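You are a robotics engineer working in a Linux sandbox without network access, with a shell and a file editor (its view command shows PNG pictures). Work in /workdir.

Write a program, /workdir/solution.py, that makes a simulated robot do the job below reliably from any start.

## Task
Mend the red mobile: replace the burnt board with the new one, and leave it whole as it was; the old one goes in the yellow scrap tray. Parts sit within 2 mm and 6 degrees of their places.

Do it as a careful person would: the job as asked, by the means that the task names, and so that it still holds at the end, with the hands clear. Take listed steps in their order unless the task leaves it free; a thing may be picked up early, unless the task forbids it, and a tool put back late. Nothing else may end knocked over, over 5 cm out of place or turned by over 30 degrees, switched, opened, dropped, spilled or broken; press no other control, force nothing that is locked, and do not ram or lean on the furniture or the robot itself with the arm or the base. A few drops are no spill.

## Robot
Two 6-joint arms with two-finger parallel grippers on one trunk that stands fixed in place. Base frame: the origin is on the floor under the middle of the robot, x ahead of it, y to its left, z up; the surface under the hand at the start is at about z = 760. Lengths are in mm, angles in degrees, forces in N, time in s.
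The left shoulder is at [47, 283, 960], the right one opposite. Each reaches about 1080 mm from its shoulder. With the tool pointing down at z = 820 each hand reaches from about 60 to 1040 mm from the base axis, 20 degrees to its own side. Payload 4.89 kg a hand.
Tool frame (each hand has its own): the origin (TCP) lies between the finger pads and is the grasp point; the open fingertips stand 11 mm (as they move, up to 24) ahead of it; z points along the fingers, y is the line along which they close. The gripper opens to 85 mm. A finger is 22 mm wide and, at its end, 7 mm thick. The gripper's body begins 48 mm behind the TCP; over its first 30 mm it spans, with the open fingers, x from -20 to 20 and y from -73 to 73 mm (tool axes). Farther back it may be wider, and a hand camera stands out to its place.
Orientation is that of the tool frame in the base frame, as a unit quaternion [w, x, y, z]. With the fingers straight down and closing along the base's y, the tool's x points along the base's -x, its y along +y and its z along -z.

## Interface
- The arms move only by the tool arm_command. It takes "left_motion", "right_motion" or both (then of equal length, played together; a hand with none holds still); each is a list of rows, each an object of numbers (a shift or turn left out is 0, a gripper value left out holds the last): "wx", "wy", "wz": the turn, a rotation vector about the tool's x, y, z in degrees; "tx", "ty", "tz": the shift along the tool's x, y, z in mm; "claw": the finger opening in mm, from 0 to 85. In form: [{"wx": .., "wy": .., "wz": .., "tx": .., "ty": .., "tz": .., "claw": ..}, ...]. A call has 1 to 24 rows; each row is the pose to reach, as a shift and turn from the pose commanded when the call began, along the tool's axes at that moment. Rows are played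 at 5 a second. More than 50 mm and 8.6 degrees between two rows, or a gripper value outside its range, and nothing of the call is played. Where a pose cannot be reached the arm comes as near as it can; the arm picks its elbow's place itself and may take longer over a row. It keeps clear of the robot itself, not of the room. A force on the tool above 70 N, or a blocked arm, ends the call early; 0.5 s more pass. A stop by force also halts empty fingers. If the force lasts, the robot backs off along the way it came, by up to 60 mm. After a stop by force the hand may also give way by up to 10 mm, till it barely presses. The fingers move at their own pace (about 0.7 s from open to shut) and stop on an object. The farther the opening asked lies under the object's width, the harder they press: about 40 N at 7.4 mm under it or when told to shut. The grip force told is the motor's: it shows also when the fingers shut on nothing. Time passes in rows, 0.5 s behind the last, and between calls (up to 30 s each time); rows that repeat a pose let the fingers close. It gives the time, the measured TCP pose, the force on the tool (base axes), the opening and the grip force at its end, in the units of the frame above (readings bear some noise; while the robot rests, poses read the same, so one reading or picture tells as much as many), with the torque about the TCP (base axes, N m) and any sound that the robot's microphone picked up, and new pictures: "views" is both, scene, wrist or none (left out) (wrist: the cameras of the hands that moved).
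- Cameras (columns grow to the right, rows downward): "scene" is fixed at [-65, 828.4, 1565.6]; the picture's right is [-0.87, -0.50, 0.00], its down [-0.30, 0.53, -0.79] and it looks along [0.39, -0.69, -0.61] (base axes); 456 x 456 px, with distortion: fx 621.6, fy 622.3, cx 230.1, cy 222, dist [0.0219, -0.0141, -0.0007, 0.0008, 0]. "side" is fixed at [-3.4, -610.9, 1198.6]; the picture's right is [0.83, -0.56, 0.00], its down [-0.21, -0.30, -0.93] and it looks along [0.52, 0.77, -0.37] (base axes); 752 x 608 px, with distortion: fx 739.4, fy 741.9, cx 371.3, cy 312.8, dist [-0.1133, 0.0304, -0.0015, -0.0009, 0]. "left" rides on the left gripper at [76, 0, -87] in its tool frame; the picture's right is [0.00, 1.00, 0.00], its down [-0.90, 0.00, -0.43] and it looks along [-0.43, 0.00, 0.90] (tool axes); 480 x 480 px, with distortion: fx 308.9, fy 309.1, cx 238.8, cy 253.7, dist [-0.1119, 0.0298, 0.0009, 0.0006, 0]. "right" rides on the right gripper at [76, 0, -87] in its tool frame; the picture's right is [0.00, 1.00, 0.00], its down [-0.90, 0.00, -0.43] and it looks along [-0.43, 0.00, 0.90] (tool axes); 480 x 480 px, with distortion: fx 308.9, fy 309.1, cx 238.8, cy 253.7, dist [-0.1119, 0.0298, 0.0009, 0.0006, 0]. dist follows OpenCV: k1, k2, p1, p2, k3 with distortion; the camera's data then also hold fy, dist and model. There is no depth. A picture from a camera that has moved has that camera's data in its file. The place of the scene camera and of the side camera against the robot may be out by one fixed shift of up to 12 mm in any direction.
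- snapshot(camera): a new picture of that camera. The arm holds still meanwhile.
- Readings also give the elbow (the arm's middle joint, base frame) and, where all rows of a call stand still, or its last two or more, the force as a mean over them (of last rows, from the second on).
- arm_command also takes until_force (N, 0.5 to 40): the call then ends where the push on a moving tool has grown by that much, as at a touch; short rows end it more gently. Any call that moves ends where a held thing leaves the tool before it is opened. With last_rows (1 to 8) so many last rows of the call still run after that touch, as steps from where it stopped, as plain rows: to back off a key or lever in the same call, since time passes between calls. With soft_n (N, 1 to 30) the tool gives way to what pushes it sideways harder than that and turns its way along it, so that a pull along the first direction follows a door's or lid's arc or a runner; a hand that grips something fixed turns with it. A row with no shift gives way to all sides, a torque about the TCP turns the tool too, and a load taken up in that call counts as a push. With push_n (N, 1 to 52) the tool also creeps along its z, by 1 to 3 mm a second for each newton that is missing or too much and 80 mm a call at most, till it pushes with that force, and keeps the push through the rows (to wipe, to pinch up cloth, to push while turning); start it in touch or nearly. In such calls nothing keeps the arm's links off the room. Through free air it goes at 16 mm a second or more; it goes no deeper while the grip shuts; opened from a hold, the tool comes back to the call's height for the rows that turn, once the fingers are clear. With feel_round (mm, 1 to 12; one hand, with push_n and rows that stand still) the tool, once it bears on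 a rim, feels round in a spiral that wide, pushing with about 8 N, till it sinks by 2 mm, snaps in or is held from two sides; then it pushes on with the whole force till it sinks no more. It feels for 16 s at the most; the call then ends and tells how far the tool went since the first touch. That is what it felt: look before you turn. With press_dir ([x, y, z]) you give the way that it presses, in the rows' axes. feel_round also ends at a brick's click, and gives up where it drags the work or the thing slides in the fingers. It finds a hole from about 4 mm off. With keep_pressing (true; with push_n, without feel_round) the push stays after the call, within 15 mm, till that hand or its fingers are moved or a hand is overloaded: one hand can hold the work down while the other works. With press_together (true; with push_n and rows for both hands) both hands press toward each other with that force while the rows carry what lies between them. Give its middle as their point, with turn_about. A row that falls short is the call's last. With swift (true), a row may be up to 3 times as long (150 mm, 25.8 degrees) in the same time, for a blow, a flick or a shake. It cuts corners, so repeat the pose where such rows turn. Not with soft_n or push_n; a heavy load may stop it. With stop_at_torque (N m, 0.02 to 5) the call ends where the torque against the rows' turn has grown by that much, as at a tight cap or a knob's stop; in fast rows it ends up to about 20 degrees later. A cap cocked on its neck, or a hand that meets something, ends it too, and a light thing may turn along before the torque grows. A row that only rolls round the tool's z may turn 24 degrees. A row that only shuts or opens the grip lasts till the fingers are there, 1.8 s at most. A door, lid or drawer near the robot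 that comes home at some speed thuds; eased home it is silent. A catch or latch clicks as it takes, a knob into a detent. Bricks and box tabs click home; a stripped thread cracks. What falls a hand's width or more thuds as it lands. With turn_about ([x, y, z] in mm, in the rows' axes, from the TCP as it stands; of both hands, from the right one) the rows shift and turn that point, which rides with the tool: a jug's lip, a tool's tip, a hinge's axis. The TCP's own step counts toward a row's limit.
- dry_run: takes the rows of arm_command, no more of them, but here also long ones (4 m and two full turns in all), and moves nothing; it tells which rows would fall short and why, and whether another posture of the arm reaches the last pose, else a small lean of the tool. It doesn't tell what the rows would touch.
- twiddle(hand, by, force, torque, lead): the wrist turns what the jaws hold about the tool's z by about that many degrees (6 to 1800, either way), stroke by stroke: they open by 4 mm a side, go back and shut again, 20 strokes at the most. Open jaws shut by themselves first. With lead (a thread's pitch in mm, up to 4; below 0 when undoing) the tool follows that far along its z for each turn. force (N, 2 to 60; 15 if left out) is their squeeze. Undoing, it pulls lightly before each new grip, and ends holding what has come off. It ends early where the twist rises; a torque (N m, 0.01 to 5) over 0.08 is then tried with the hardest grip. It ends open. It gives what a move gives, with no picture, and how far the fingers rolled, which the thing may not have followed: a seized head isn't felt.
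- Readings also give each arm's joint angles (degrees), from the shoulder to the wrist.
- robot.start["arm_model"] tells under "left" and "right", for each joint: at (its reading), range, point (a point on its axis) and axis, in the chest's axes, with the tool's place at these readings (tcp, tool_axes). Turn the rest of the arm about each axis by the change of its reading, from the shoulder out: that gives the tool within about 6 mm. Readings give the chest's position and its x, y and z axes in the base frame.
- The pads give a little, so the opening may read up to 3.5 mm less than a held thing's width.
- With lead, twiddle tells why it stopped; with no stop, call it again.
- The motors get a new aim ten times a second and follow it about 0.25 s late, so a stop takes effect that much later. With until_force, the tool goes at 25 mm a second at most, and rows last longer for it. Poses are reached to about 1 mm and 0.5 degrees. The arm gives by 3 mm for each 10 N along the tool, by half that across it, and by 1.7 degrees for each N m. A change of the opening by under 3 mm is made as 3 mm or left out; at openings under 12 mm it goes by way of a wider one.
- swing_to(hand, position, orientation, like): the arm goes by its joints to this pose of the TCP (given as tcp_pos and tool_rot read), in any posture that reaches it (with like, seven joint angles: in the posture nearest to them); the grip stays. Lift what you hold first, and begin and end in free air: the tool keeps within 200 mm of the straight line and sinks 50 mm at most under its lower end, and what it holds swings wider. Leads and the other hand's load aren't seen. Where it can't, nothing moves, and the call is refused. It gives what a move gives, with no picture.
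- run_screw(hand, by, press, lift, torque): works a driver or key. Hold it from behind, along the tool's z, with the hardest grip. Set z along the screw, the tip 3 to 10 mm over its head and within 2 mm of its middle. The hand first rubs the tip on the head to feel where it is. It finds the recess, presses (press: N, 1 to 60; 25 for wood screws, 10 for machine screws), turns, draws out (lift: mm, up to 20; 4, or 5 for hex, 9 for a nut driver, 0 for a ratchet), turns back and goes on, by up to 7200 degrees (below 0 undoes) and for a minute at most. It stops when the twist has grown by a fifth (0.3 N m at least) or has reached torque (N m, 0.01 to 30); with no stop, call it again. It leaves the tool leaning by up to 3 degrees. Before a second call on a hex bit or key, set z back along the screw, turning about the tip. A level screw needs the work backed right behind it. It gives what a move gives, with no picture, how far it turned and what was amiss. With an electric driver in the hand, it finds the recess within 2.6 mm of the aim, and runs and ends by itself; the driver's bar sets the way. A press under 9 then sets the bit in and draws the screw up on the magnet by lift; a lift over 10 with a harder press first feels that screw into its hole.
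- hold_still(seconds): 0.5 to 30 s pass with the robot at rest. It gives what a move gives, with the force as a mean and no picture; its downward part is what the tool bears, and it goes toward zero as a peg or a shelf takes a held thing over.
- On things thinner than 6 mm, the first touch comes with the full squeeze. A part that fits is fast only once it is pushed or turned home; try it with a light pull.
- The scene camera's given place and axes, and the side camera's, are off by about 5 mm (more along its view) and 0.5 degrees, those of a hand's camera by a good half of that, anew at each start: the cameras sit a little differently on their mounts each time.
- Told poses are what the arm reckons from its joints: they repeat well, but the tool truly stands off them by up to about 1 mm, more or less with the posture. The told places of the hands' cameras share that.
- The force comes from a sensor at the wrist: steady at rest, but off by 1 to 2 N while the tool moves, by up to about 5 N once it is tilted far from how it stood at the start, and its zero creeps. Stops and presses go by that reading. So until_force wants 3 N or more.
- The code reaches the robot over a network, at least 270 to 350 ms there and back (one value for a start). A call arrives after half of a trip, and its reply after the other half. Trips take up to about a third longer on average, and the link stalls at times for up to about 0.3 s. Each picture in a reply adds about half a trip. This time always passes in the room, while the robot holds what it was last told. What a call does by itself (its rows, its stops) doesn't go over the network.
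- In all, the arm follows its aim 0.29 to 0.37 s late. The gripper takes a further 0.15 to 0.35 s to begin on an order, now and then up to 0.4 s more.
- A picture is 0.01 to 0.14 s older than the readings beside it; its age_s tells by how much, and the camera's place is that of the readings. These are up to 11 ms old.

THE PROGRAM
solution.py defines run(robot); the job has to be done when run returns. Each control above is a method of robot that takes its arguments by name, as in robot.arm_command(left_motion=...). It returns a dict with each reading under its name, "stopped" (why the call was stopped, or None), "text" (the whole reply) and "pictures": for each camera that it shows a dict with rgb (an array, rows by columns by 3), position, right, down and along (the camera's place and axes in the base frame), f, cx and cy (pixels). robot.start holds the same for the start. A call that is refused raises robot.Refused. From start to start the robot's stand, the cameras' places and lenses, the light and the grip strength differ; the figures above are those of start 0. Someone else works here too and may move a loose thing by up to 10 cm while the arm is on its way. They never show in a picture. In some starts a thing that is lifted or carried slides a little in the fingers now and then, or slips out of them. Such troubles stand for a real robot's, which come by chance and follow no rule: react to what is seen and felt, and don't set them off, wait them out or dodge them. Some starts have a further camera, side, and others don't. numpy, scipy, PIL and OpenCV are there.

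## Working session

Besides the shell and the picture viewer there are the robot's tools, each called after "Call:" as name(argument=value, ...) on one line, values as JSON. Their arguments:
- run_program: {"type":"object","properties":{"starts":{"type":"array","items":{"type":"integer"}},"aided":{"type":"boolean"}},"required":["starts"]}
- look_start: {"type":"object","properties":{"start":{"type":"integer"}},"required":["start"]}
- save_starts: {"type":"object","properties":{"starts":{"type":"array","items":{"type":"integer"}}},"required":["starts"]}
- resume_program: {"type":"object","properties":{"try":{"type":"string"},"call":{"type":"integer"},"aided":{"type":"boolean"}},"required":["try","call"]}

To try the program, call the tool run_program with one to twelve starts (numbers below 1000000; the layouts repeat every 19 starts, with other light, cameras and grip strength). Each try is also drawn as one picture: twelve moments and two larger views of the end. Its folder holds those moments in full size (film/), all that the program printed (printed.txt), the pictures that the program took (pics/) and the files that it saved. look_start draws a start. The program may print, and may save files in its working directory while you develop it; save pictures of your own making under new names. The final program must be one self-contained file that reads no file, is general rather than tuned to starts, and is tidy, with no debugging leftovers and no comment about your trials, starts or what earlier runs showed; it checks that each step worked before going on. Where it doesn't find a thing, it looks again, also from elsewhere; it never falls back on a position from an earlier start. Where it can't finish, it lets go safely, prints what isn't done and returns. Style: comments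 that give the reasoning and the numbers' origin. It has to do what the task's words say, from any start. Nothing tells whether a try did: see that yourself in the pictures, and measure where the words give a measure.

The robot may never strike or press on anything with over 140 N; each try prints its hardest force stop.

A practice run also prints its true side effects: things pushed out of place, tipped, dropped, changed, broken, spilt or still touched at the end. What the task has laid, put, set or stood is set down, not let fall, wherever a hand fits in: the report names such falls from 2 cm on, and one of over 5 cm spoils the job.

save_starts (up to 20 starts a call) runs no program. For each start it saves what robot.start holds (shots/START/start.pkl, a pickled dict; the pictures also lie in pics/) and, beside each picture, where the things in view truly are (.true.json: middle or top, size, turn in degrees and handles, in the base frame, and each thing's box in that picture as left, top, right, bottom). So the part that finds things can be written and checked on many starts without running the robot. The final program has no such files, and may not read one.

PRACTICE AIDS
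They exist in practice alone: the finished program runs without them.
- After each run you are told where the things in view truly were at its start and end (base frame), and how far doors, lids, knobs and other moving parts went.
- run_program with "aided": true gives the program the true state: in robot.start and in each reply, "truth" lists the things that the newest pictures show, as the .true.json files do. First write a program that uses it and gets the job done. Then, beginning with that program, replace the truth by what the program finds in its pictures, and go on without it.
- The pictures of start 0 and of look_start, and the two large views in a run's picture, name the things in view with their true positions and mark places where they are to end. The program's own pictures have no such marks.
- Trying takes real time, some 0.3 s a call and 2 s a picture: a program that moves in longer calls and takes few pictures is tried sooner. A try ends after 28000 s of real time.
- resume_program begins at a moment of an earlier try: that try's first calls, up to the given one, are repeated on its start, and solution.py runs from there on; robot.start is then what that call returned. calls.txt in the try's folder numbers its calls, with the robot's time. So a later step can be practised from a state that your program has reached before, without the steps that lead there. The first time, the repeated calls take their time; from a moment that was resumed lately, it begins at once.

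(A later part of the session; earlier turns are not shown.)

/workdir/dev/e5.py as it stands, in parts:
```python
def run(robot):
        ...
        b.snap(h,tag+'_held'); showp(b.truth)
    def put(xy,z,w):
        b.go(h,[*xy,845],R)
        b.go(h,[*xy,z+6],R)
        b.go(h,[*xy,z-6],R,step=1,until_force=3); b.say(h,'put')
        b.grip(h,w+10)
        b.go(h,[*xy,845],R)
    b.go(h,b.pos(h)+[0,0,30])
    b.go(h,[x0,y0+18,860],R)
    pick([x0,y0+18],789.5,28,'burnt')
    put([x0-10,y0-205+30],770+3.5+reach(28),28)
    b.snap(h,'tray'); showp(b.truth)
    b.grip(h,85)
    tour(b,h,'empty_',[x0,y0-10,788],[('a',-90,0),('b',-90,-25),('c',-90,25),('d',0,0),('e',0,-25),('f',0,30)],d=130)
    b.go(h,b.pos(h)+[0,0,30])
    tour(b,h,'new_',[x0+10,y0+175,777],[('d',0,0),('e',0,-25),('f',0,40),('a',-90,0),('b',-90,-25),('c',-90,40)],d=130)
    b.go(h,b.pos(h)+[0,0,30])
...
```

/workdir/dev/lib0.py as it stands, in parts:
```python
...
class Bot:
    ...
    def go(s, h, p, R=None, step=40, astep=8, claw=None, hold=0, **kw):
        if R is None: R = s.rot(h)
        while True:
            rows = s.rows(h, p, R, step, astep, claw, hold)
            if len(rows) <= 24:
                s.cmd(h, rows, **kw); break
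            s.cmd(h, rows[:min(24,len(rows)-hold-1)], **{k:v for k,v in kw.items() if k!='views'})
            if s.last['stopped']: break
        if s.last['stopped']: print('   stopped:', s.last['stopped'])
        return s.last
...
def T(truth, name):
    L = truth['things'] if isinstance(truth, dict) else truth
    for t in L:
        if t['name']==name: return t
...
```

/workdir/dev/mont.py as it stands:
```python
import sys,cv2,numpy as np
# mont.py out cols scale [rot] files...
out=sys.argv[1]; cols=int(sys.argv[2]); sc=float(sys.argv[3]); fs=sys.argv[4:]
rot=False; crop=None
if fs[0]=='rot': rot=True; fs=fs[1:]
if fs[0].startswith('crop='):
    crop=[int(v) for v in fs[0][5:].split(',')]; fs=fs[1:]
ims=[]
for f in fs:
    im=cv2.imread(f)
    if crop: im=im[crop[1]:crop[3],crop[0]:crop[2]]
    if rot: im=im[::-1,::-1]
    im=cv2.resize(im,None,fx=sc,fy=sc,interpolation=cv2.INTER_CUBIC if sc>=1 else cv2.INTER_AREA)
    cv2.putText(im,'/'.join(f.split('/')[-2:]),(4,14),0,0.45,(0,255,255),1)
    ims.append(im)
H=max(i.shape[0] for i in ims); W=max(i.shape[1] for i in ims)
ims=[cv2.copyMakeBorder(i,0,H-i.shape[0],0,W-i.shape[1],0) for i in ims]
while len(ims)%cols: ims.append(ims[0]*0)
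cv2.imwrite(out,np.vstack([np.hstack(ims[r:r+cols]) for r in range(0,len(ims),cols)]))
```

View /workdir/z.png

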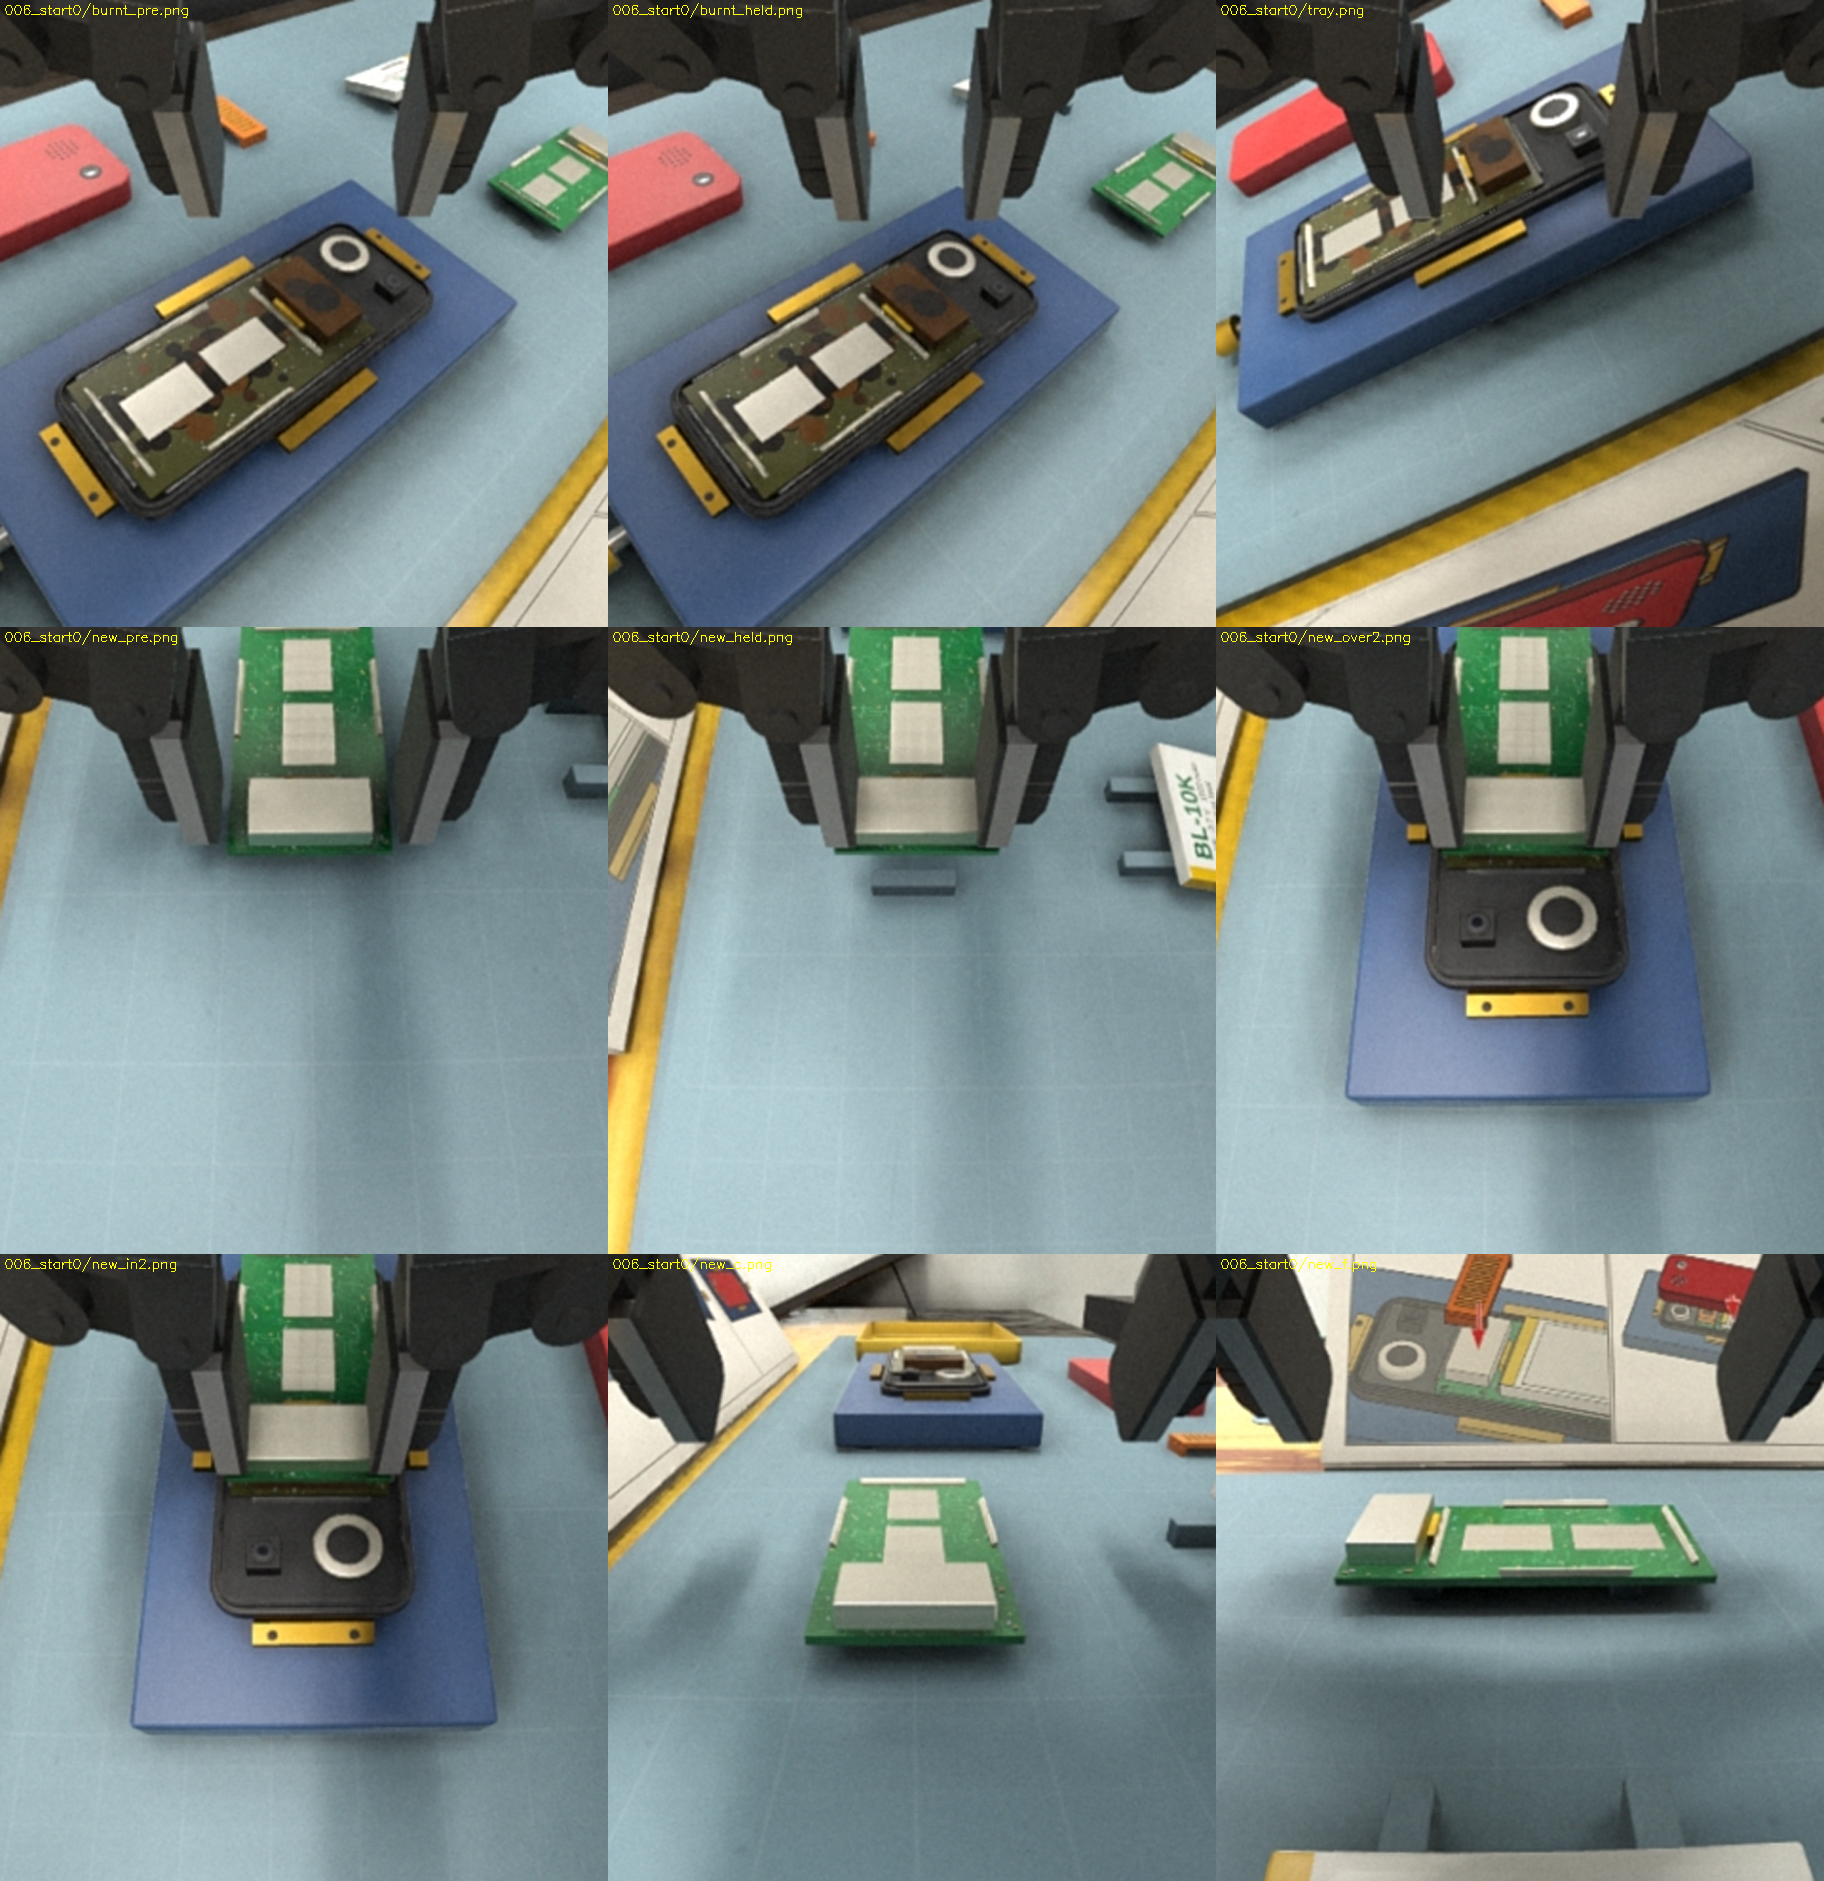

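View /workdir/z2.png

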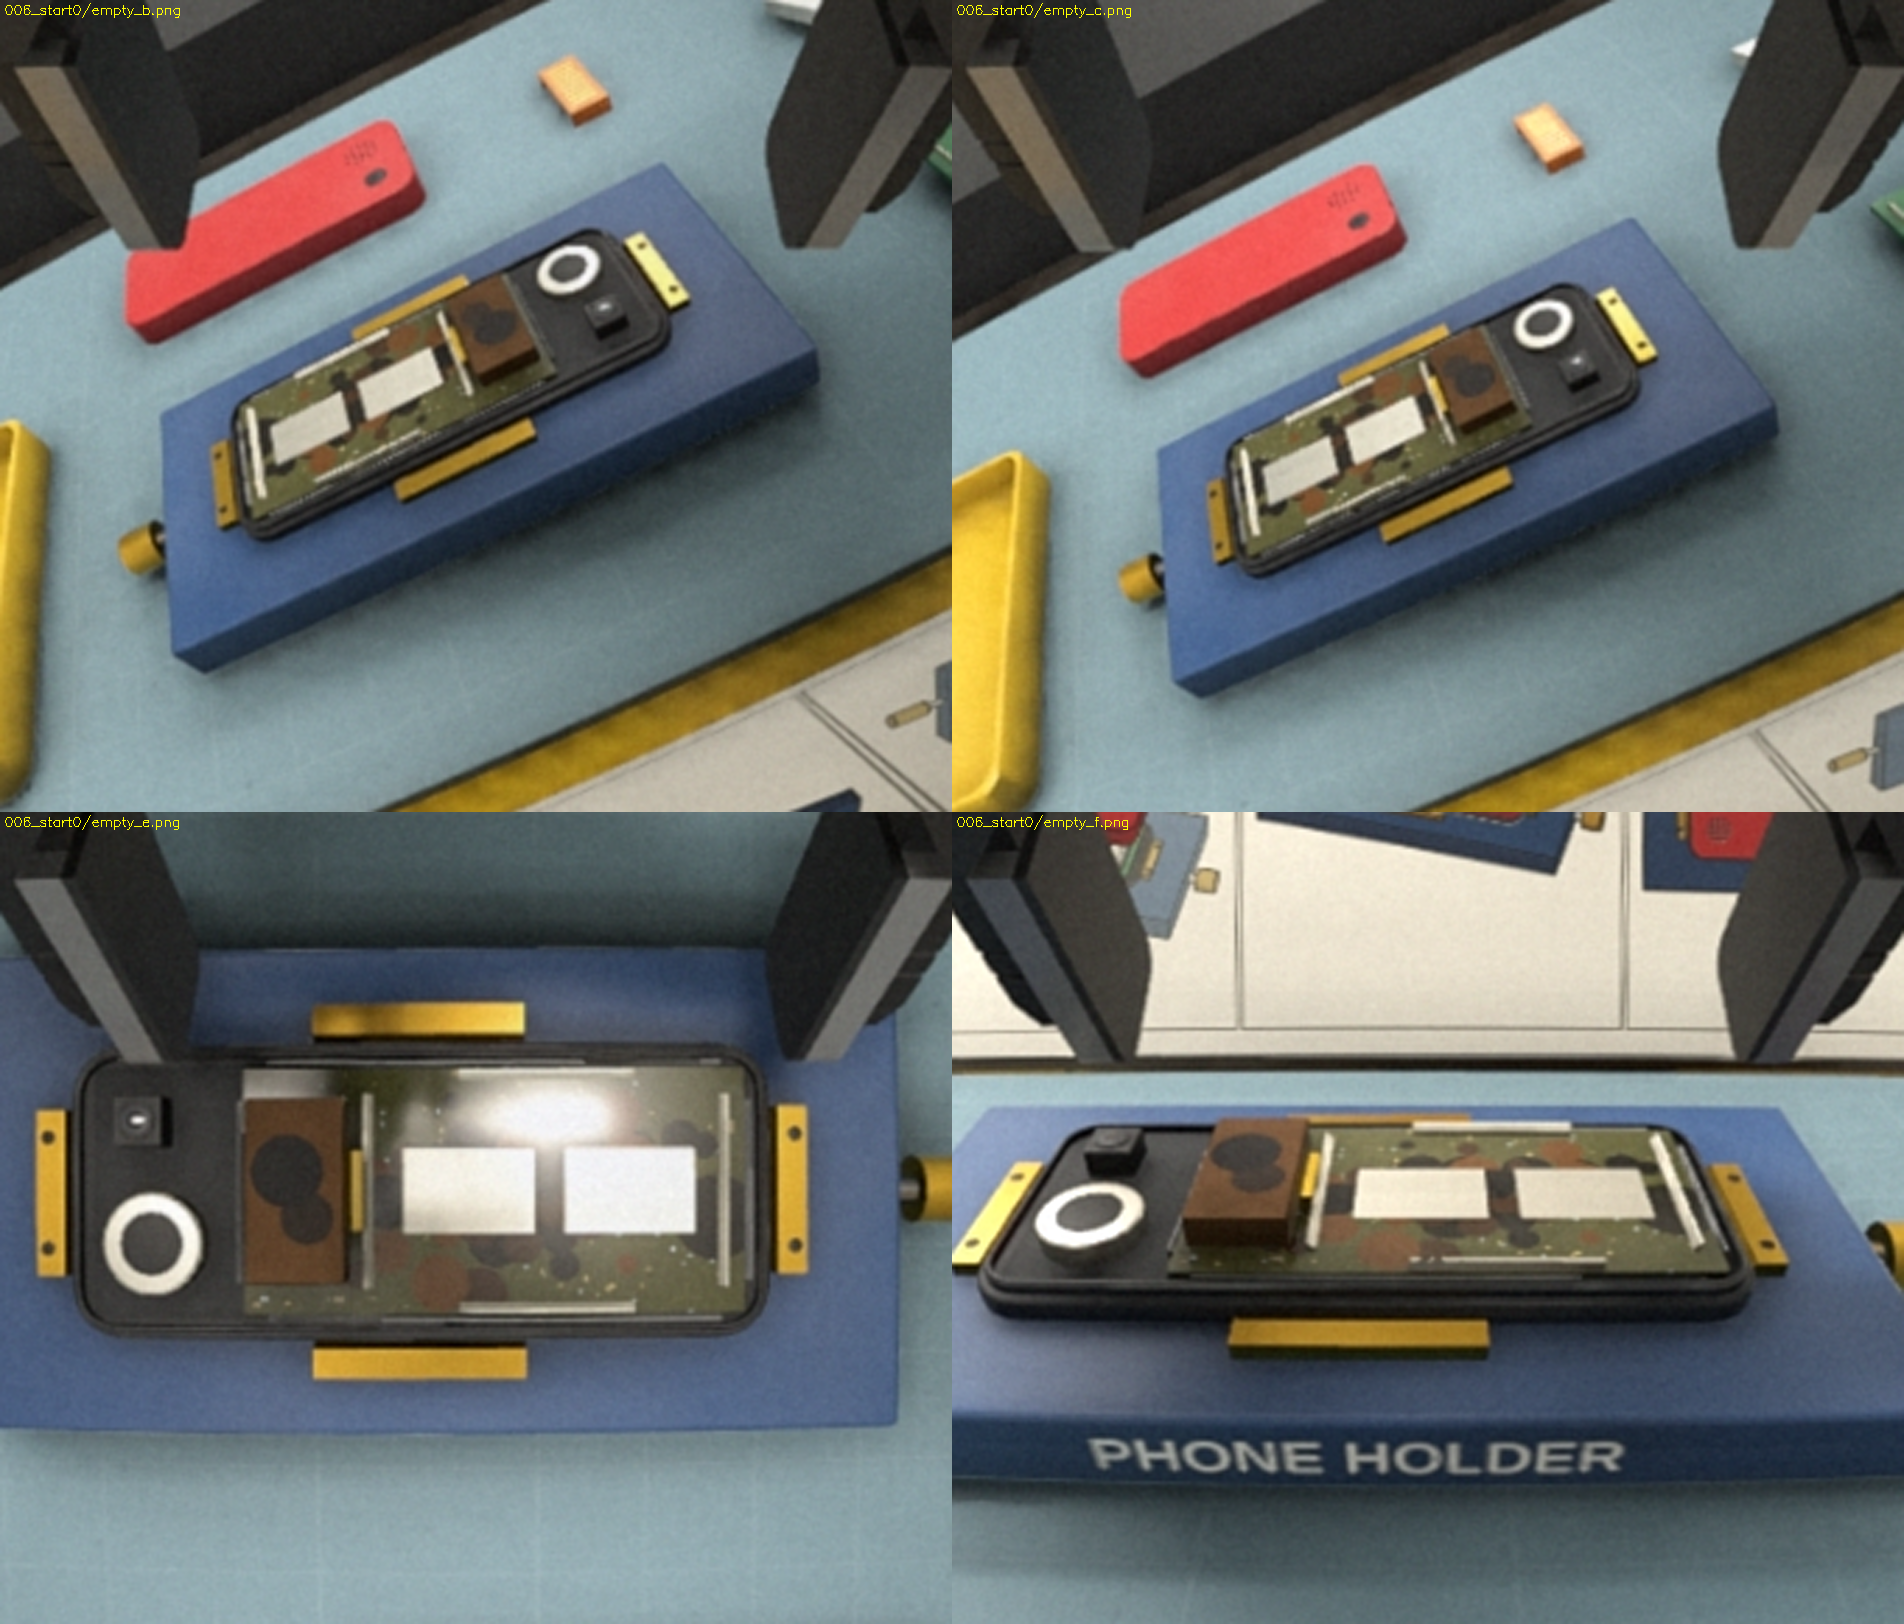

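```bash
cd /workdir/dev && sed -i 's|    b.go(h,\[x0,y0+18,860\],R)|    b.go(h,[x0,y0+18,860],tool(0)); b.go(h,[x0,y0+18,860],R)|' e5.py && sed -i "s|        if s.last\['stopped'\]: print('   stopped:', s.last\['stopped'\])|        if s.last['stopped']: print('   stopped:', s.last['stopped'][:90])\n        if 'out of reach' in s.last['text']: raise Exception(s.last['text'])|" lib0.py && cat lib0.py e5.py > ../solution.py
```

```text
(no output)
```

Call:
resume_program(try="runs/005_start0", call=121, aided=true)

```text
start 0: the program ran to its end; ended at 313 s after 76 calls; force stops 0; side effects: kp board is still touched; picture: runs/007_start0/film.png
truly, at the start (base frame, mm): new board middle [415.0, 215.0, 777.0], turned -90.0 degrees; keypad shell middle [405.0, 40.0, 787.0], turned -90.0 degrees; battery cover middle [405.0, 40.0, 792.0], turned -90.0 degrees; yellow scrap tray top [395.0, -165.0, 770.0], turned -90.0 degrees; leaflet middle [595.0, 80.0, 893.0], turned -90.0 degrees; suction cup middle [600.0, 340.0, 781.0], turned 90.0 degrees; scrap tray middle [395.0, -165.0, 775.0], turned -90.0 degrees; phone holder middle [405.0, 33.0, 775.0], turned -90.0 degrees; precision screwdriver middle [736.0, -177.0, 770.0], turned 61.0 degrees; screwdriver swivel cap middle [766.0, -125.0, 770.0], turned to -0.0 degrees (shut 0.0, open 360.0); cleaning brush middle [762.0, -217.0, 772.0], turned 63.0 degrees; job board middle [355.0, 40.0, 766.0], turned -90.0 degrees; inner frame middle [785.0, -58.0, 766.0], turned -1.0 degrees; back cover middle [789.0, -55.0, 761.0], turned 1.0 degrees; pry tool middle [824.0, -160.0, 763.0], turned 54.0 degrees; sim card middle [730.0, -355.0, 762.0], turned 92.0 degrees
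truly, at the end (base frame, mm): new board middle [405.0, 28.0, 790.0], turned -90.0 degrees; small battery middle [315.0, 215.0, 773.0], turned -90.0 degrees; keypad shell middle [405.0, 40.0, 787.0], turned -90.0 degrees; aerial clip middle [294.0, 117.0, 769.0], turned -89.0 degrees; battery cover middle [289.0, 0.0, 772.0], turned -90.0 degrees; burnt board middle [395.0, -165.0, 774.0], turned -90.0 degrees; yellow scrap tray top [395.0, -165.0, 770.0], turned -90.0 degrees; phone holder middle [405.0, 33.0, 775.0], turned -90.0 degrees; job board middle [355.0, 40.0, 766.0], turned -90.0 degrees; leaflet middle [595.0, 80.0, 893.0], turned -90.0 degrees; scrap tray middle [395.0, -165.0, 775.0], turned -90.0 degrees; suction cup middle [600.0, 340.0, 781.0], turned 90.0 degrees; picture frame middle [503.0, -626.0, 818.0], turned 90.0 degrees; picture frame strut middle [425.0, -626.0, 798.0], turned to 0.0 degrees (shut -88.0, open 0.0); inner frame middle [785.0, -58.0, 766.0], turned -1.0 degrees; back cover middle [789.0, -55.0, 761.0], turned 1.0 degrees
truly, parts that move: screwdriver swivel cap turns from 0 (shut) to 360 (open) degrees: -0 at the start, -0 to -0 on the way, -0 at the end; picture frame strut turns from -88 (shut) to 0 (open) degrees: 0 at the start, 0 to 0 on the way, 0 at the end
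8.9] rv [  0.2  -0.  -89.7] F [0.1, 1.0, 0.2] T [-0.14, 0.02, 0.0] op 28.1 g 22.7 stop None {"left joints allow a turn about the tool's z of": [110.0, -230.0]}
   stopped: stopped in row 14 (left hand): the force on the tool changed by as much as was asked; the 
put t=304.0 left [404.8, 57.8, 812.8] rv [  0.3  -0.  -89.8] F [0.2, -0.1, 0.7] T [0.01, 0.0, 0.0] op 28.1 g 22.8 stop stopped in row 14 (left hand): the force on the tool changed by as much as was asked; the commanded pose now lies on the row's line, as far along as the tool got {"left joints allow a turn about the tool's z of": [110.0, -230.0], 'stopped in row 14 (left hand)': "the force on the tool changed by as much as was asked; the commanded pose now lies on the row's line, as far along as the tool got"}
      new board [405.0, 28.0, 790.0] -90.0 0 [786.0, 794.0]
      small battery [315.0, 215.0, 773.0] -90.0 16 [766.0, 781.0]
      keypad shell [405.0, 40.0, 787.0] -90.0 0 [782.0, 791.0]
      aerial clip [294.0, 117.0, 769.0] -89.0 0 [766.0, 772.0]
      battery cover [289.0, 0.0, 772.0] -90.0 0 [766.0, 777.0]
      burnt board [395.0, -165.0, 774.0] -90.0 0 [770.0, 777.0]
 t=306.1 left [405.1, 57.8, 812.8] rv [  0.   -0.2 -90.2] F [-0.1, 0.9, 3.2] T [-0.06, -0.06, 0.01] op 28.1 g 22.6 stop None {"left joints allow a turn about the tool's z of": [110.0, -230.0]}
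 t=307.8 left [405.1, 57.8, 812.8] rv [  0.   -0.2 -90.2] F [0.2, 0.6, 3.1] T [-0.03, -0.06, 0.01] op 28.1 g 22.9 stop None {"left joints allow a turn about the tool's z of": [110.0, -230.0]}
 t=309.4 left [405.2, 57.7, 812.7] rv [  0.1  -0.2 -90.3] F [-0.3, 1.2, 5.6] T [-0.02, -0.04, -0.01] op 28.1 g 22.7 stop None {"left joints allow a turn about the tool's z of": [110.0, -230.0]}
 t=311.0 left [405.3, 57.7, 812.7] rv [  0.1  -0.2 -90.3] F [-1.6, 1.5, 8.3] T [0.01, -0.08, 0.0] op 28.1 g 23.4 stop None {"left joints allow a turn about the tool's z of": [110.0, -230.0]}
 t=312.6 left [405.3, 57.7, 812.7] rv [  0.1  -0.2 -90.3] F [-1.5, 1.9, 8.2] T [-0.05, -0.05, 0.01] op 28.1 g 23.0 stop None {"left joints allow a turn about the tool's z of": [110.0, -230.0]}
      new board [405.0, 28.0, 790.0] -90.0 0 [786.0, 794.0]
      small battery [315.0, 215.0, 773.0] -90.0 16 [766.0, 781.0]
      keypad shell [405.0, 40.0, 787.0] -90.0 0 [782.0, 791.0]
      aerial clip [294.0, 117.0, 769.0] -89.0 0 [766.0, 772.0]
      battery cover [289.0, 0.0, 772.0] -90.0 0 [766.0, 777.0]
      burnt board [395.0, -165.0, 774.0] -90.0 0 [770.0, 777.0]
```

```bash
cd /workdir; R=runs/007_start0; cat $R/printed.txt | sed 's/{"left joints[^]]*\]//' | cut -c1-180 | grep -v -e cover -e clip -e shell -e battery; python3 dev/mont.py z.png 3 1.9 rot crop=80,70,400,400 $R/burnt_pre.png $R/burnt_held.png $R/tray.png $R/new_over.png $R/new_over2.png $R/new_in2.png ;  python3 dev/mont.py z2.png 2 2.8 rot crop=70,100,410,390 $R/empty_{b,c,e,f}.png
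```

```text
burnt t=207.5 left [405.3, 58.4, 813.3] rv [  0.2  -0.3 -89.8] F [-0.3, 1.1, 0.5] T [-0.14, -0.03, 0.0] op 39.6 g 0.0 stop None }
 t=210.5 left [405.3, 58.4, 813.3] rv [  0.2  -0.3 -89.8] F [-0.5, 0.9, 0.5] T [-0.12, -0.06, 0.0] op 28.1 g 23.6 stop None }
 t=212.1 left [405.4, 58.3, 814.3] rv [  0.2  -0.3 -89.8] F [0.4, 0.6, 0.4] T [-0.07, 0.04, 0.0] op 28.1 g 23.3 stop None }
 t=213.7 left [405.4, 58.4, 815.3] rv [  0.2  -0.3 -89.8] F [-0.2, 0.3, 0.0] T [-0.03, -0.04, -0.01] op 28.1 g 23.3 stop None }
 t=215.3 left [405.3, 58.5, 816.2] rv [  0.2  -0.3 -89.8] F [0.1, 0.7, 0.8] T [-0.09, 0.01, 0.0] op 28.1 g 23.2 stop None }
 t=217.0 left [405.3, 58.2, 817.1] rv [  0.2  -0.3 -89.8] F [0.3, 0.5, 0.3] T [-0.06, 0.03, 0.0] op 28.1 g 23.8 stop None }
 t=218.7 left [405.3, 58.3, 818.2] rv [  0.2  -0.3 -89.8] F [0.3, 0.8, 0.0] T [-0.1, 0.04, 0.0] op 28.1 g 23.7 stop None }
 t=219.9 left [404.5, 57.6, 844.7] rv [  0.    0.2 -89.8] F [0.0, 0.6, 0.2] T [-0.07, 0.0, -0.01] op 28.1 g 23.3 stop None }
      new board [415.0, 215.0, 777.0] -90.0 0 [773.0, 780.0]
      burnt board [404.0, 27.0, 821.0] -90.0 1 [817.0, 826.0]
   stopped: stopped in row 10 (left hand): the force on the tool changed by as much as was asked; the 
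put t=226.8 left [394.8, -135.2, 797.3] rv [  0.2  -0.2 -89.8] F [0.6, 0.9, 0.6] T [-0.11, 0.09, -0.01] op 28.1 g 24.2 stop stopped in row 10 (left hand): the force on the tool cha
      new board [415.0, 215.0, 777.0] -90.0 0 [773.0, 780.0]
      burnt board [395.0, -165.0, 774.0] -90.0 0 [770.0, 777.0]
new t=282.6 left [415.9, 245.0, 799.3] rv [  0.2   0.1 -90.2] F [0.5, 0.9, 1.0] T [-0.12, 0.07, 0.01] op 40.4 g 0.1 stop None }
 t=285.6 left [415.6, 245.0, 799.6] rv [  0.2   0.1 -89.7] F [0.5, 1.0, 0.8] T [-0.14, 0.06, 0.0] op 28.1 g 23.2 stop None }
 t=287.2 left [415.4, 244.9, 800.5] rv [  0.2   0.1 -89.7] F [0.4, 0.7, 1.5] T [-0.09, 0.06, -0.01] op 28.1 g 23.0 stop None }
 t=288.8 left [415.5, 244.9, 801.7] rv [  0.2   0.1 -89.7] F [0.3, 0.9, 0.8] T [-0.13, 0.05, -0.01] op 28.1 g 22.5 stop None }
 t=290.4 left [415.4, 244.8, 802.7] rv [  0.2   0.1 -89.7] F [0.6, -0.1, 0.2] T [0.01, 0.1, -0.01] op 28.1 g 22.9 stop None }
 t=292.0 left [415.5, 244.9, 803.9] rv [  0.2   0.1 -89.7] F [0.2, -0.1, 0.6] T [0.02, 0.03, 0.0] op 28.1 g 23.5 stop None }
 t=293.7 left [415.7, 245.1, 804.5] rv [  0.2   0.1 -89.7] F [0.1, 0.2, 0.4] T [-0.02, 0.02, 0.0] op 28.1 g 23.1 stop None }
 t=295.1 left [414.3, 245.8, 844.9] rv [ -0.4  -0.1 -90.2] F [0.0, 0.8, 0.3] T [-0.11, 0.01, -0.02] op 28.1 g 22.8 stop None }
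      new board [414.0, 216.0, 822.0] -90.0 1 [818.0, 826.0]
      burnt board [395.0, -165.0, 774.0] -90.0 0 [770.0, 777.0]
      new board [404.0, 28.0, 822.0] -90.0 0 [818.0, 826.0]
      burnt board [395.0, -165.0, 774.0] -90.0 0 [770.0, 777.0]
      new board [406.0, 29.0, 796.0] -90.0 0 [792.0, 800.0]
      burnt board [395.0, -165.0, 774.0] -90.0 0 [770.0, 777.0]
 t=299.8 left [405.7, 58.7, 818.9] rv [  0.2  -0.  -89.7] F [0.1, 1.0, 0.2] T [-0.14, 0.02, 0.0] op 28.1 g 22.7 stop None }
   stopped: stopped in row 14 (left hand): the force on the tool changed by as much as was asked; the 
put t=304.0 left [404.8, 57.8, 812.8] rv [  0.3  -0.  -89.8] F [0.2, -0.1, 0.7] T [0.01, 0.0, 0.0] op 28.1 g 22.8 stop stopped in row 14 (left hand): the force on the tool changed 
      new board [405.0, 28.0, 790.0] -90.0 0 [786.0, 794.0]
      burnt board [395.0, -165.0, 774.0] -90.0 0 [770.0, 777.0]
 t=306.1 left [405.1, 57.8, 812.8] rv [  0.   -0.2 -90.2] F [-0.1, 0.9, 3.2] T [-0.06, -0.06, 0.01] op 28.1 g 22.6 stop None }
 t=307.8 left [405.1, 57.8, 812.8] rv [  0.   -0.2 -90.2] F [0.2, 0.6, 3.1] T [-0.03, -0.06, 0.01] op 28.1 g 22.9 stop None }
 t=309.4 left [405.2, 57.7, 812.7] rv [  0.1  -0.2 -90.3] F [-0.3, 1.2, 5.6] T [-0.02, -0.04, -0.01] op 28.1 g 22.7 stop None }
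 t=311.0 left [405.3, 57.7, 812.7] rv [  0.1  -0.2 -90.3] F [-1.6, 1.5, 8.3] T [0.01, -0.08, 0.0] op 28.1 g 23.4 stop None }
 t=312.6 left [405.3, 57.7, 812.7] rv [  0.1  -0.2 -90.3] F [-1.5, 1.9, 8.2] T [-0.05, -0.05, 0.01] op 28.1 g 23.0 stop None }
      new board [405.0, 28.0, 790.0] -90.0 0 [786.0, 794.0]
      burnt board [395.0, -165.0, 774.0] -90.0 0 [770.0, 777.0]
```

View /workdir/z2.png

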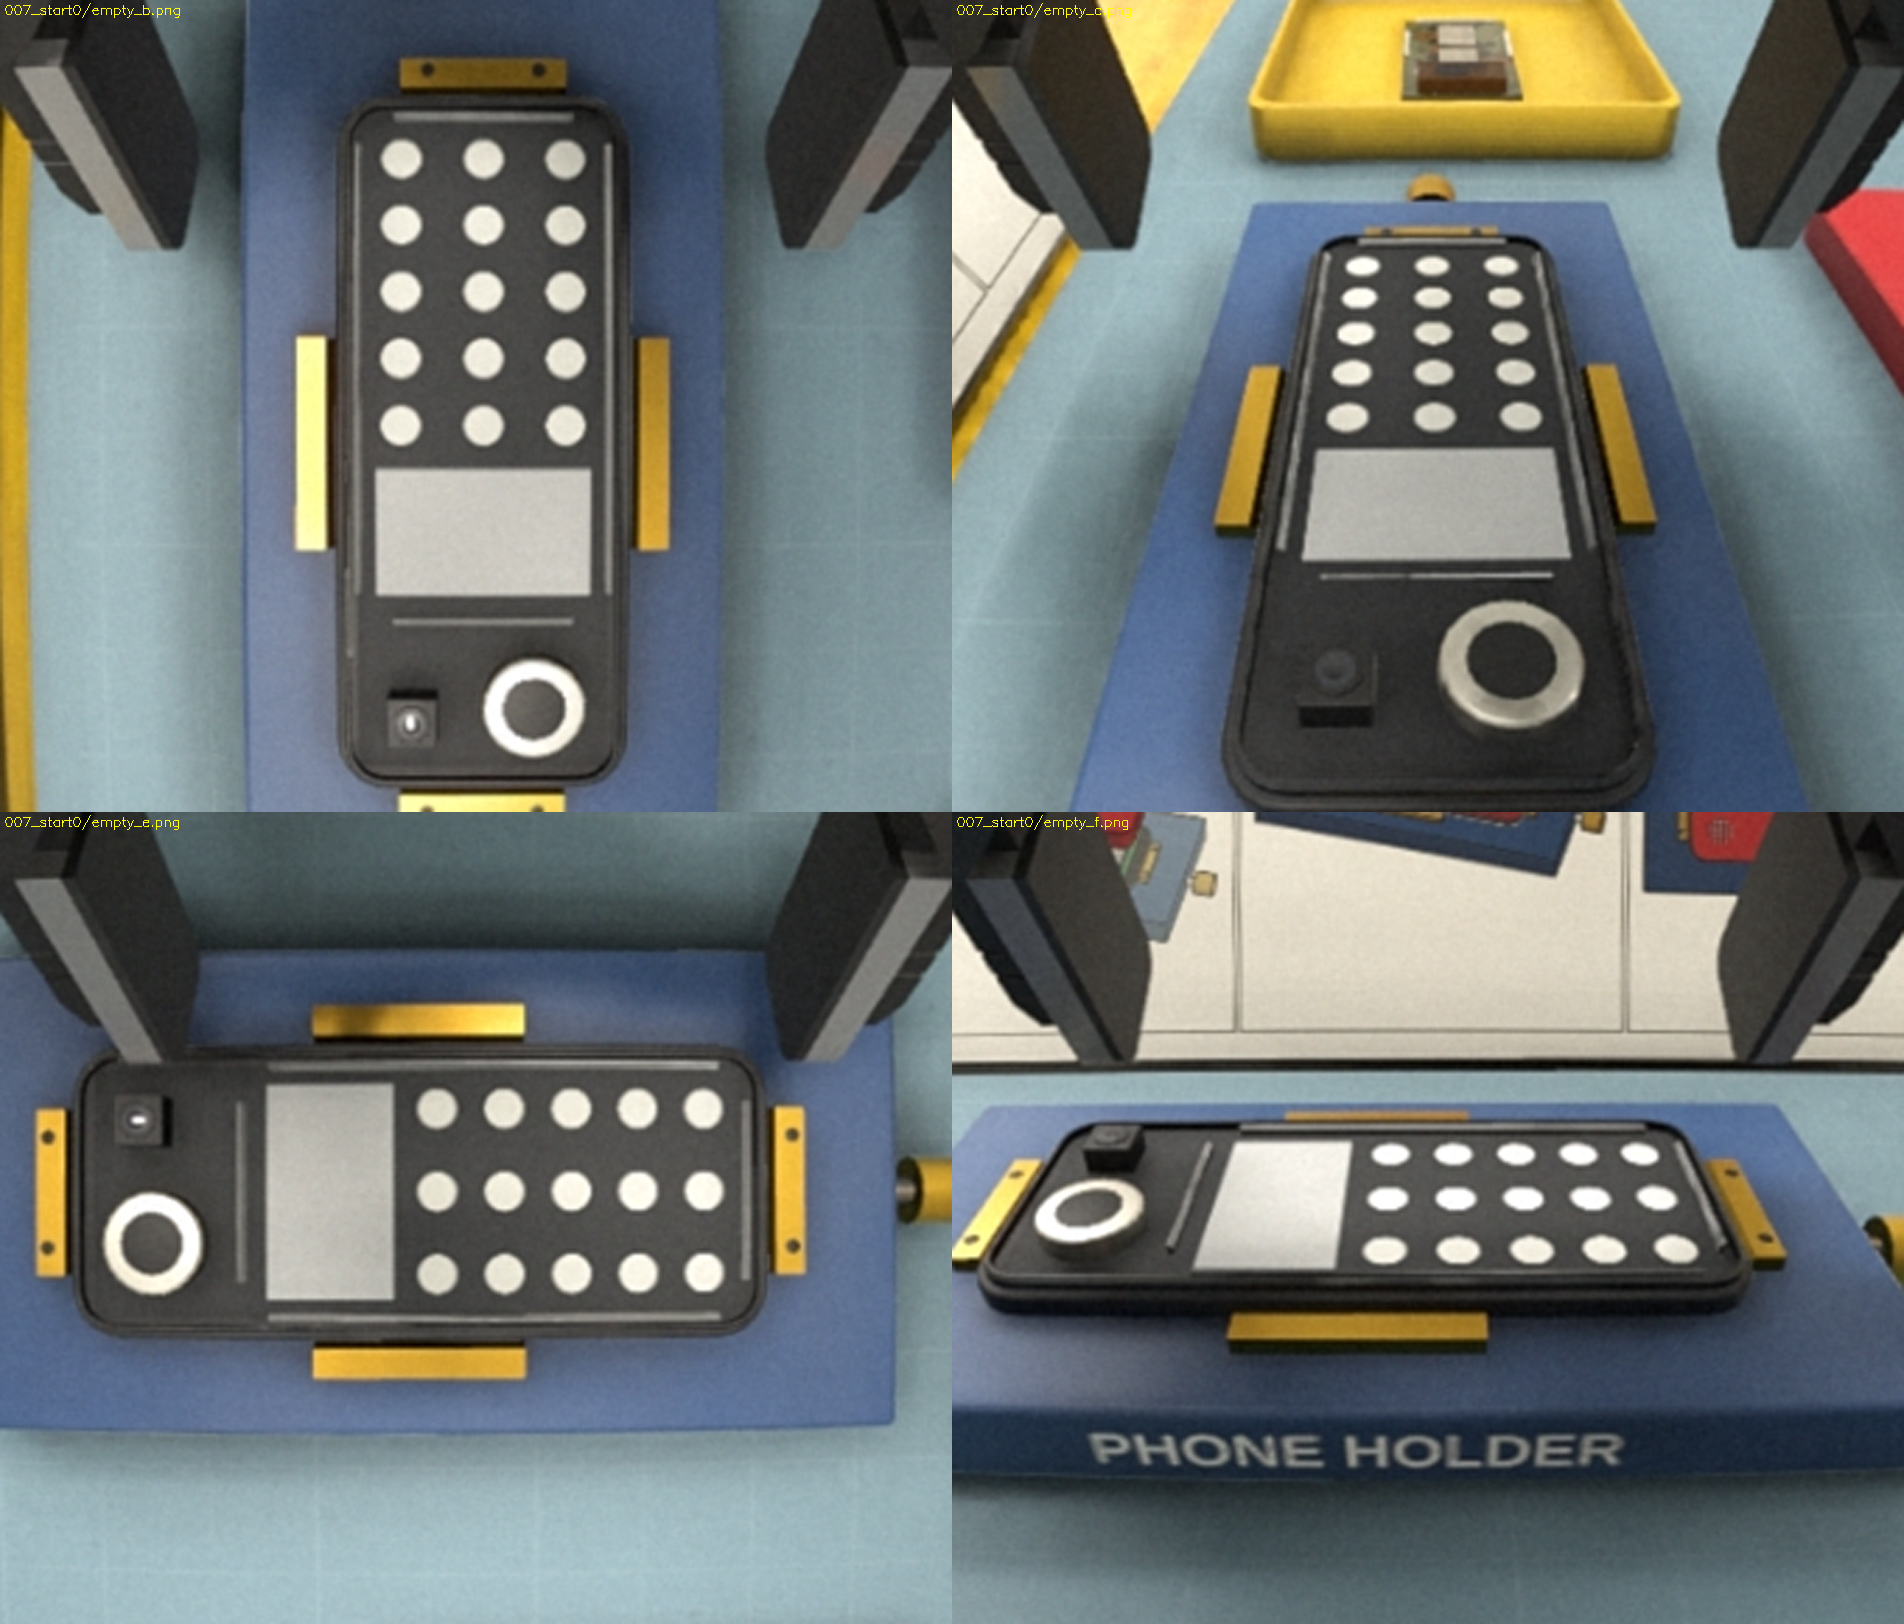

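```bash
cd /workdir; grep -n -o "^ t=[0-9.]* .\{30\}.*heard.*" runs/00*/printed.txt | sed 's/{"left joints[^]]*\]//' | cut -c1-250; python3 -c "
import pickle,numpy as np
from scipy.spatial.transform import Rotation as Rot
for i in range(19):
    s=pickle.load(open(f'shots/{i}/start.pkl','rb'))
    for h in ['left']:
        p=s['pictures'][h]; q=s[h+'_tool_rot']; R=Rot.from_quat([*q[1:],q[0]]).as_matrix()
        print(i,h,p['rgb'].shape,p['f'],p['fy'],p['cx'],p['cy'],p['dist'],np.round(R.T@(p['position']-s[h+'_tcp_pos']),1),np.round(R.T@p['along'],3),np.round(R.T@p['right'],3), s['left_tool_rot'])
"; python3 dev/mont.py z.png 5 0.8 rot shots/{0..18}/pics/000_left.png
```

```text
runs/003_start0/printed.txt:39: t=65.0 left [404.9, 39.5, 813.9] rv [  0.1  -0.1 -90.1] F [0.9, 0.8, 0.7] T [-0.13, 0.08, 0.0] op 46.8 g 38.0 stop None , 'heard': 'pop'}
runs/005_start0/printed.txt:3: t=100.6 left [405.3, 60.7, 817.5] rv [  0.   -0.2 -90.2] F [0.5, 1.0, 0.6] T [-0.14, 0.07, 0.0] op 33.2 g 22.7 stop None , 'heard': 'pop'}
0 left (480, 480, 3) 308.9 309.1 238.8 253.7 [-0.1119  0.0298  0.0009  0.0006  0.    ] [ 77.   -0.1 -87.1] [-0.43  -0.001  0.903] [-0.001  1.     0.001] [0.0, -0.001, 1.0, 0.0]
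1 left (480, 480, 3) 308.9 309.1 238.8 253.7 [-0.1119  0.0298  0.0009  0.0006  0.    ] [ 76.6  -0.3 -87.1] [-0.433  0.     0.902] [0.001 1.    0.001] [0.0, 0.0, 1.0, 0.0]
2 left (480, 480, 3) 308.9 309.1 238.8 253.7 [-0.1119  0.0298  0.0009  0.0006  0.    ] [ 76.4   0.7 -87.1] [-0.431  0.     0.902] [-0.001  1.    -0.001] [0.0, 0.0, 1.0, 0.0]
3 left (480, 480, 3) 308.9 309.1 238.8 253.7 [-0.1119  0.0298  0.0009  0.0006  0.    ] [ 75.8   0.  -86.9] [-0.431  0.     0.902] [-0.  1. -0.] [-0.001, 0.0, 1.0, 0.0]
4 left (480, 480, 3) 308.9 309.1 238.8 253.7 [-0.1119  0.0298  0.0009  0.0006  0.    ] [ 75.8   0.1 -87.1] [-0.429 -0.001  0.903] [-0.     1.     0.001] [0.0, 0.0, 1.0, 0.0]
5 left (480, 480, 3) 308.9 309.1 238.8 253.7 [-0.1119  0.0298  0.0009  0.0006  0.    ] [ 76.6  -0.5 -87.2] [-0.433 -0.001  0.902] [0.001 1.    0.002] [0.0, 0.0, 1.0, 0.0]
6 left (480, 480, 3) 308.9 309.1 238.8 253.7 [-0.1119  0.0298  0.0009  0.0006  0.    ] [ 76.6   0.8 -86.9] [-0.429 -0.002  0.903] [-0.     1.     0.002] [0.0, -0.001, 1.0, 0.0]
7 left (480, 480, 3) 308.9 309.1 238.8 253.7 [-0.1119  0.0298  0.0009  0.0006  0.    ] [ 76.1  -0.4 -87. ] [-0.43   0.001  0.903] [-0.     1.    -0.001] [0.0, 0.0, 1.0, 0.0]
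8 left (480, 480, 3) 308.9 309.1 238.8 253.7 [-0.1119  0.0298  0.0009  0.0006  0.    ] [ 76.3  -0.6 -87. ] [-0.43  -0.002  0.903] [-0.002  1.     0.001] [0.001, 0.0, 1.0, 0.0]
9 left (480, 480, 3) 308.9 309.1 238.8 253.7 [-0.1119  0.0298  0.0009  0.0006  0.    ] [ 76.    0.4 -87.3] [-0.43   0.     0.903] [0. 1. 0.] [0.0, 0.0, 1.0, 0.0]
10 left (480, 480, 3) 308.9 309.1 238.8 253.7 [-0.1119  0.0298  0.0009  0.0006  0.    ] [ 76.    0.1 -86.8] [-0.428  0.002  0.904] [ 0.002  1.    -0.001] [0.0, 0.0, 1.0, -0.001]
11 left (480, 480, 3) 308.9 309.1 238.8 253.7 [-0.1119  0.0298  0.0009  0.0006  0.    ] [ 76.9   0.1 -87. ] [-0.43  -0.     0.903] [-0.  1. -0.] [0.0, 0.0, 1.0, 0.0]
12 left (480, 480, 3) 308.9 309.1 238.8 253.7 [-0.1119  0.0298  0.0009  0.0006  0.    ] [ 76.2  -0.2 -87.2] [-0.432 -0.002  0.902] [-0.002  1.     0.001] [0.0, -0.001, 1.0, 0.0]
13 left (480, 480, 3) 308.9 309.1 238.8 253.7 [-0.1119  0.0298  0.0009  0.0006  0.    ] [ 76.8   0.  -87.2] [-0.429  0.001  0.903] [ 0.001  1.    -0.001] [0.001, 0.0, 1.0, -0.001]
14 left (480, 480, 3) 308.9 309.1 238.8 253.7 [-0.1119  0.0298  0.0009  0.0006  0.    ] [ 76.4  -0.3 -87.1] [-0.43  -0.001  0.903] [-0.001  1.     0.   ] [0.0, -0.001, 1.0, 0.0]
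15 left (480, 480, 3) 308.9 309.1 238.8 253.7 [-0.1119  0.0298  0.0009  0.0006  0.    ] [ 76.2   0.1 -87. ] [-0.43  -0.001  0.903] [0.    1.    0.001] [0.0, 0.0, 1.0, 0.0]
16 left (480, 480, 3) 308.9 309.1 238.8 253.7 [-0.1119  0.0298  0.0009  0.0006  0.    ] [ 76.5   0.2 -87. ] [-0.429 -0.     0.903] [0. 1. 0.] [0.0, 0.0, 1.0, 0.0]
17 left (480, 480, 3) 308.9 309.1 238.8 253.7 [-0.1119  0.0298  0.0009  0.0006  0.    ] [ 76.    0.4 -87.4] [-0.431  0.     0.902] [0.001 1.    0.   ] [0.0, 0.0, 1.0, 0.0]
18 left (480, 480, 3) 308.9 309.1 238.8 253.7 [-0.1119  0.0298  0.0009  0.0006  0.    ] [ 76.6   0.6 -86.9] [-0.431 -0.002  0.902] [0.002 1.    0.002] [0.0, 0.0, 1.0, 0.0]
```

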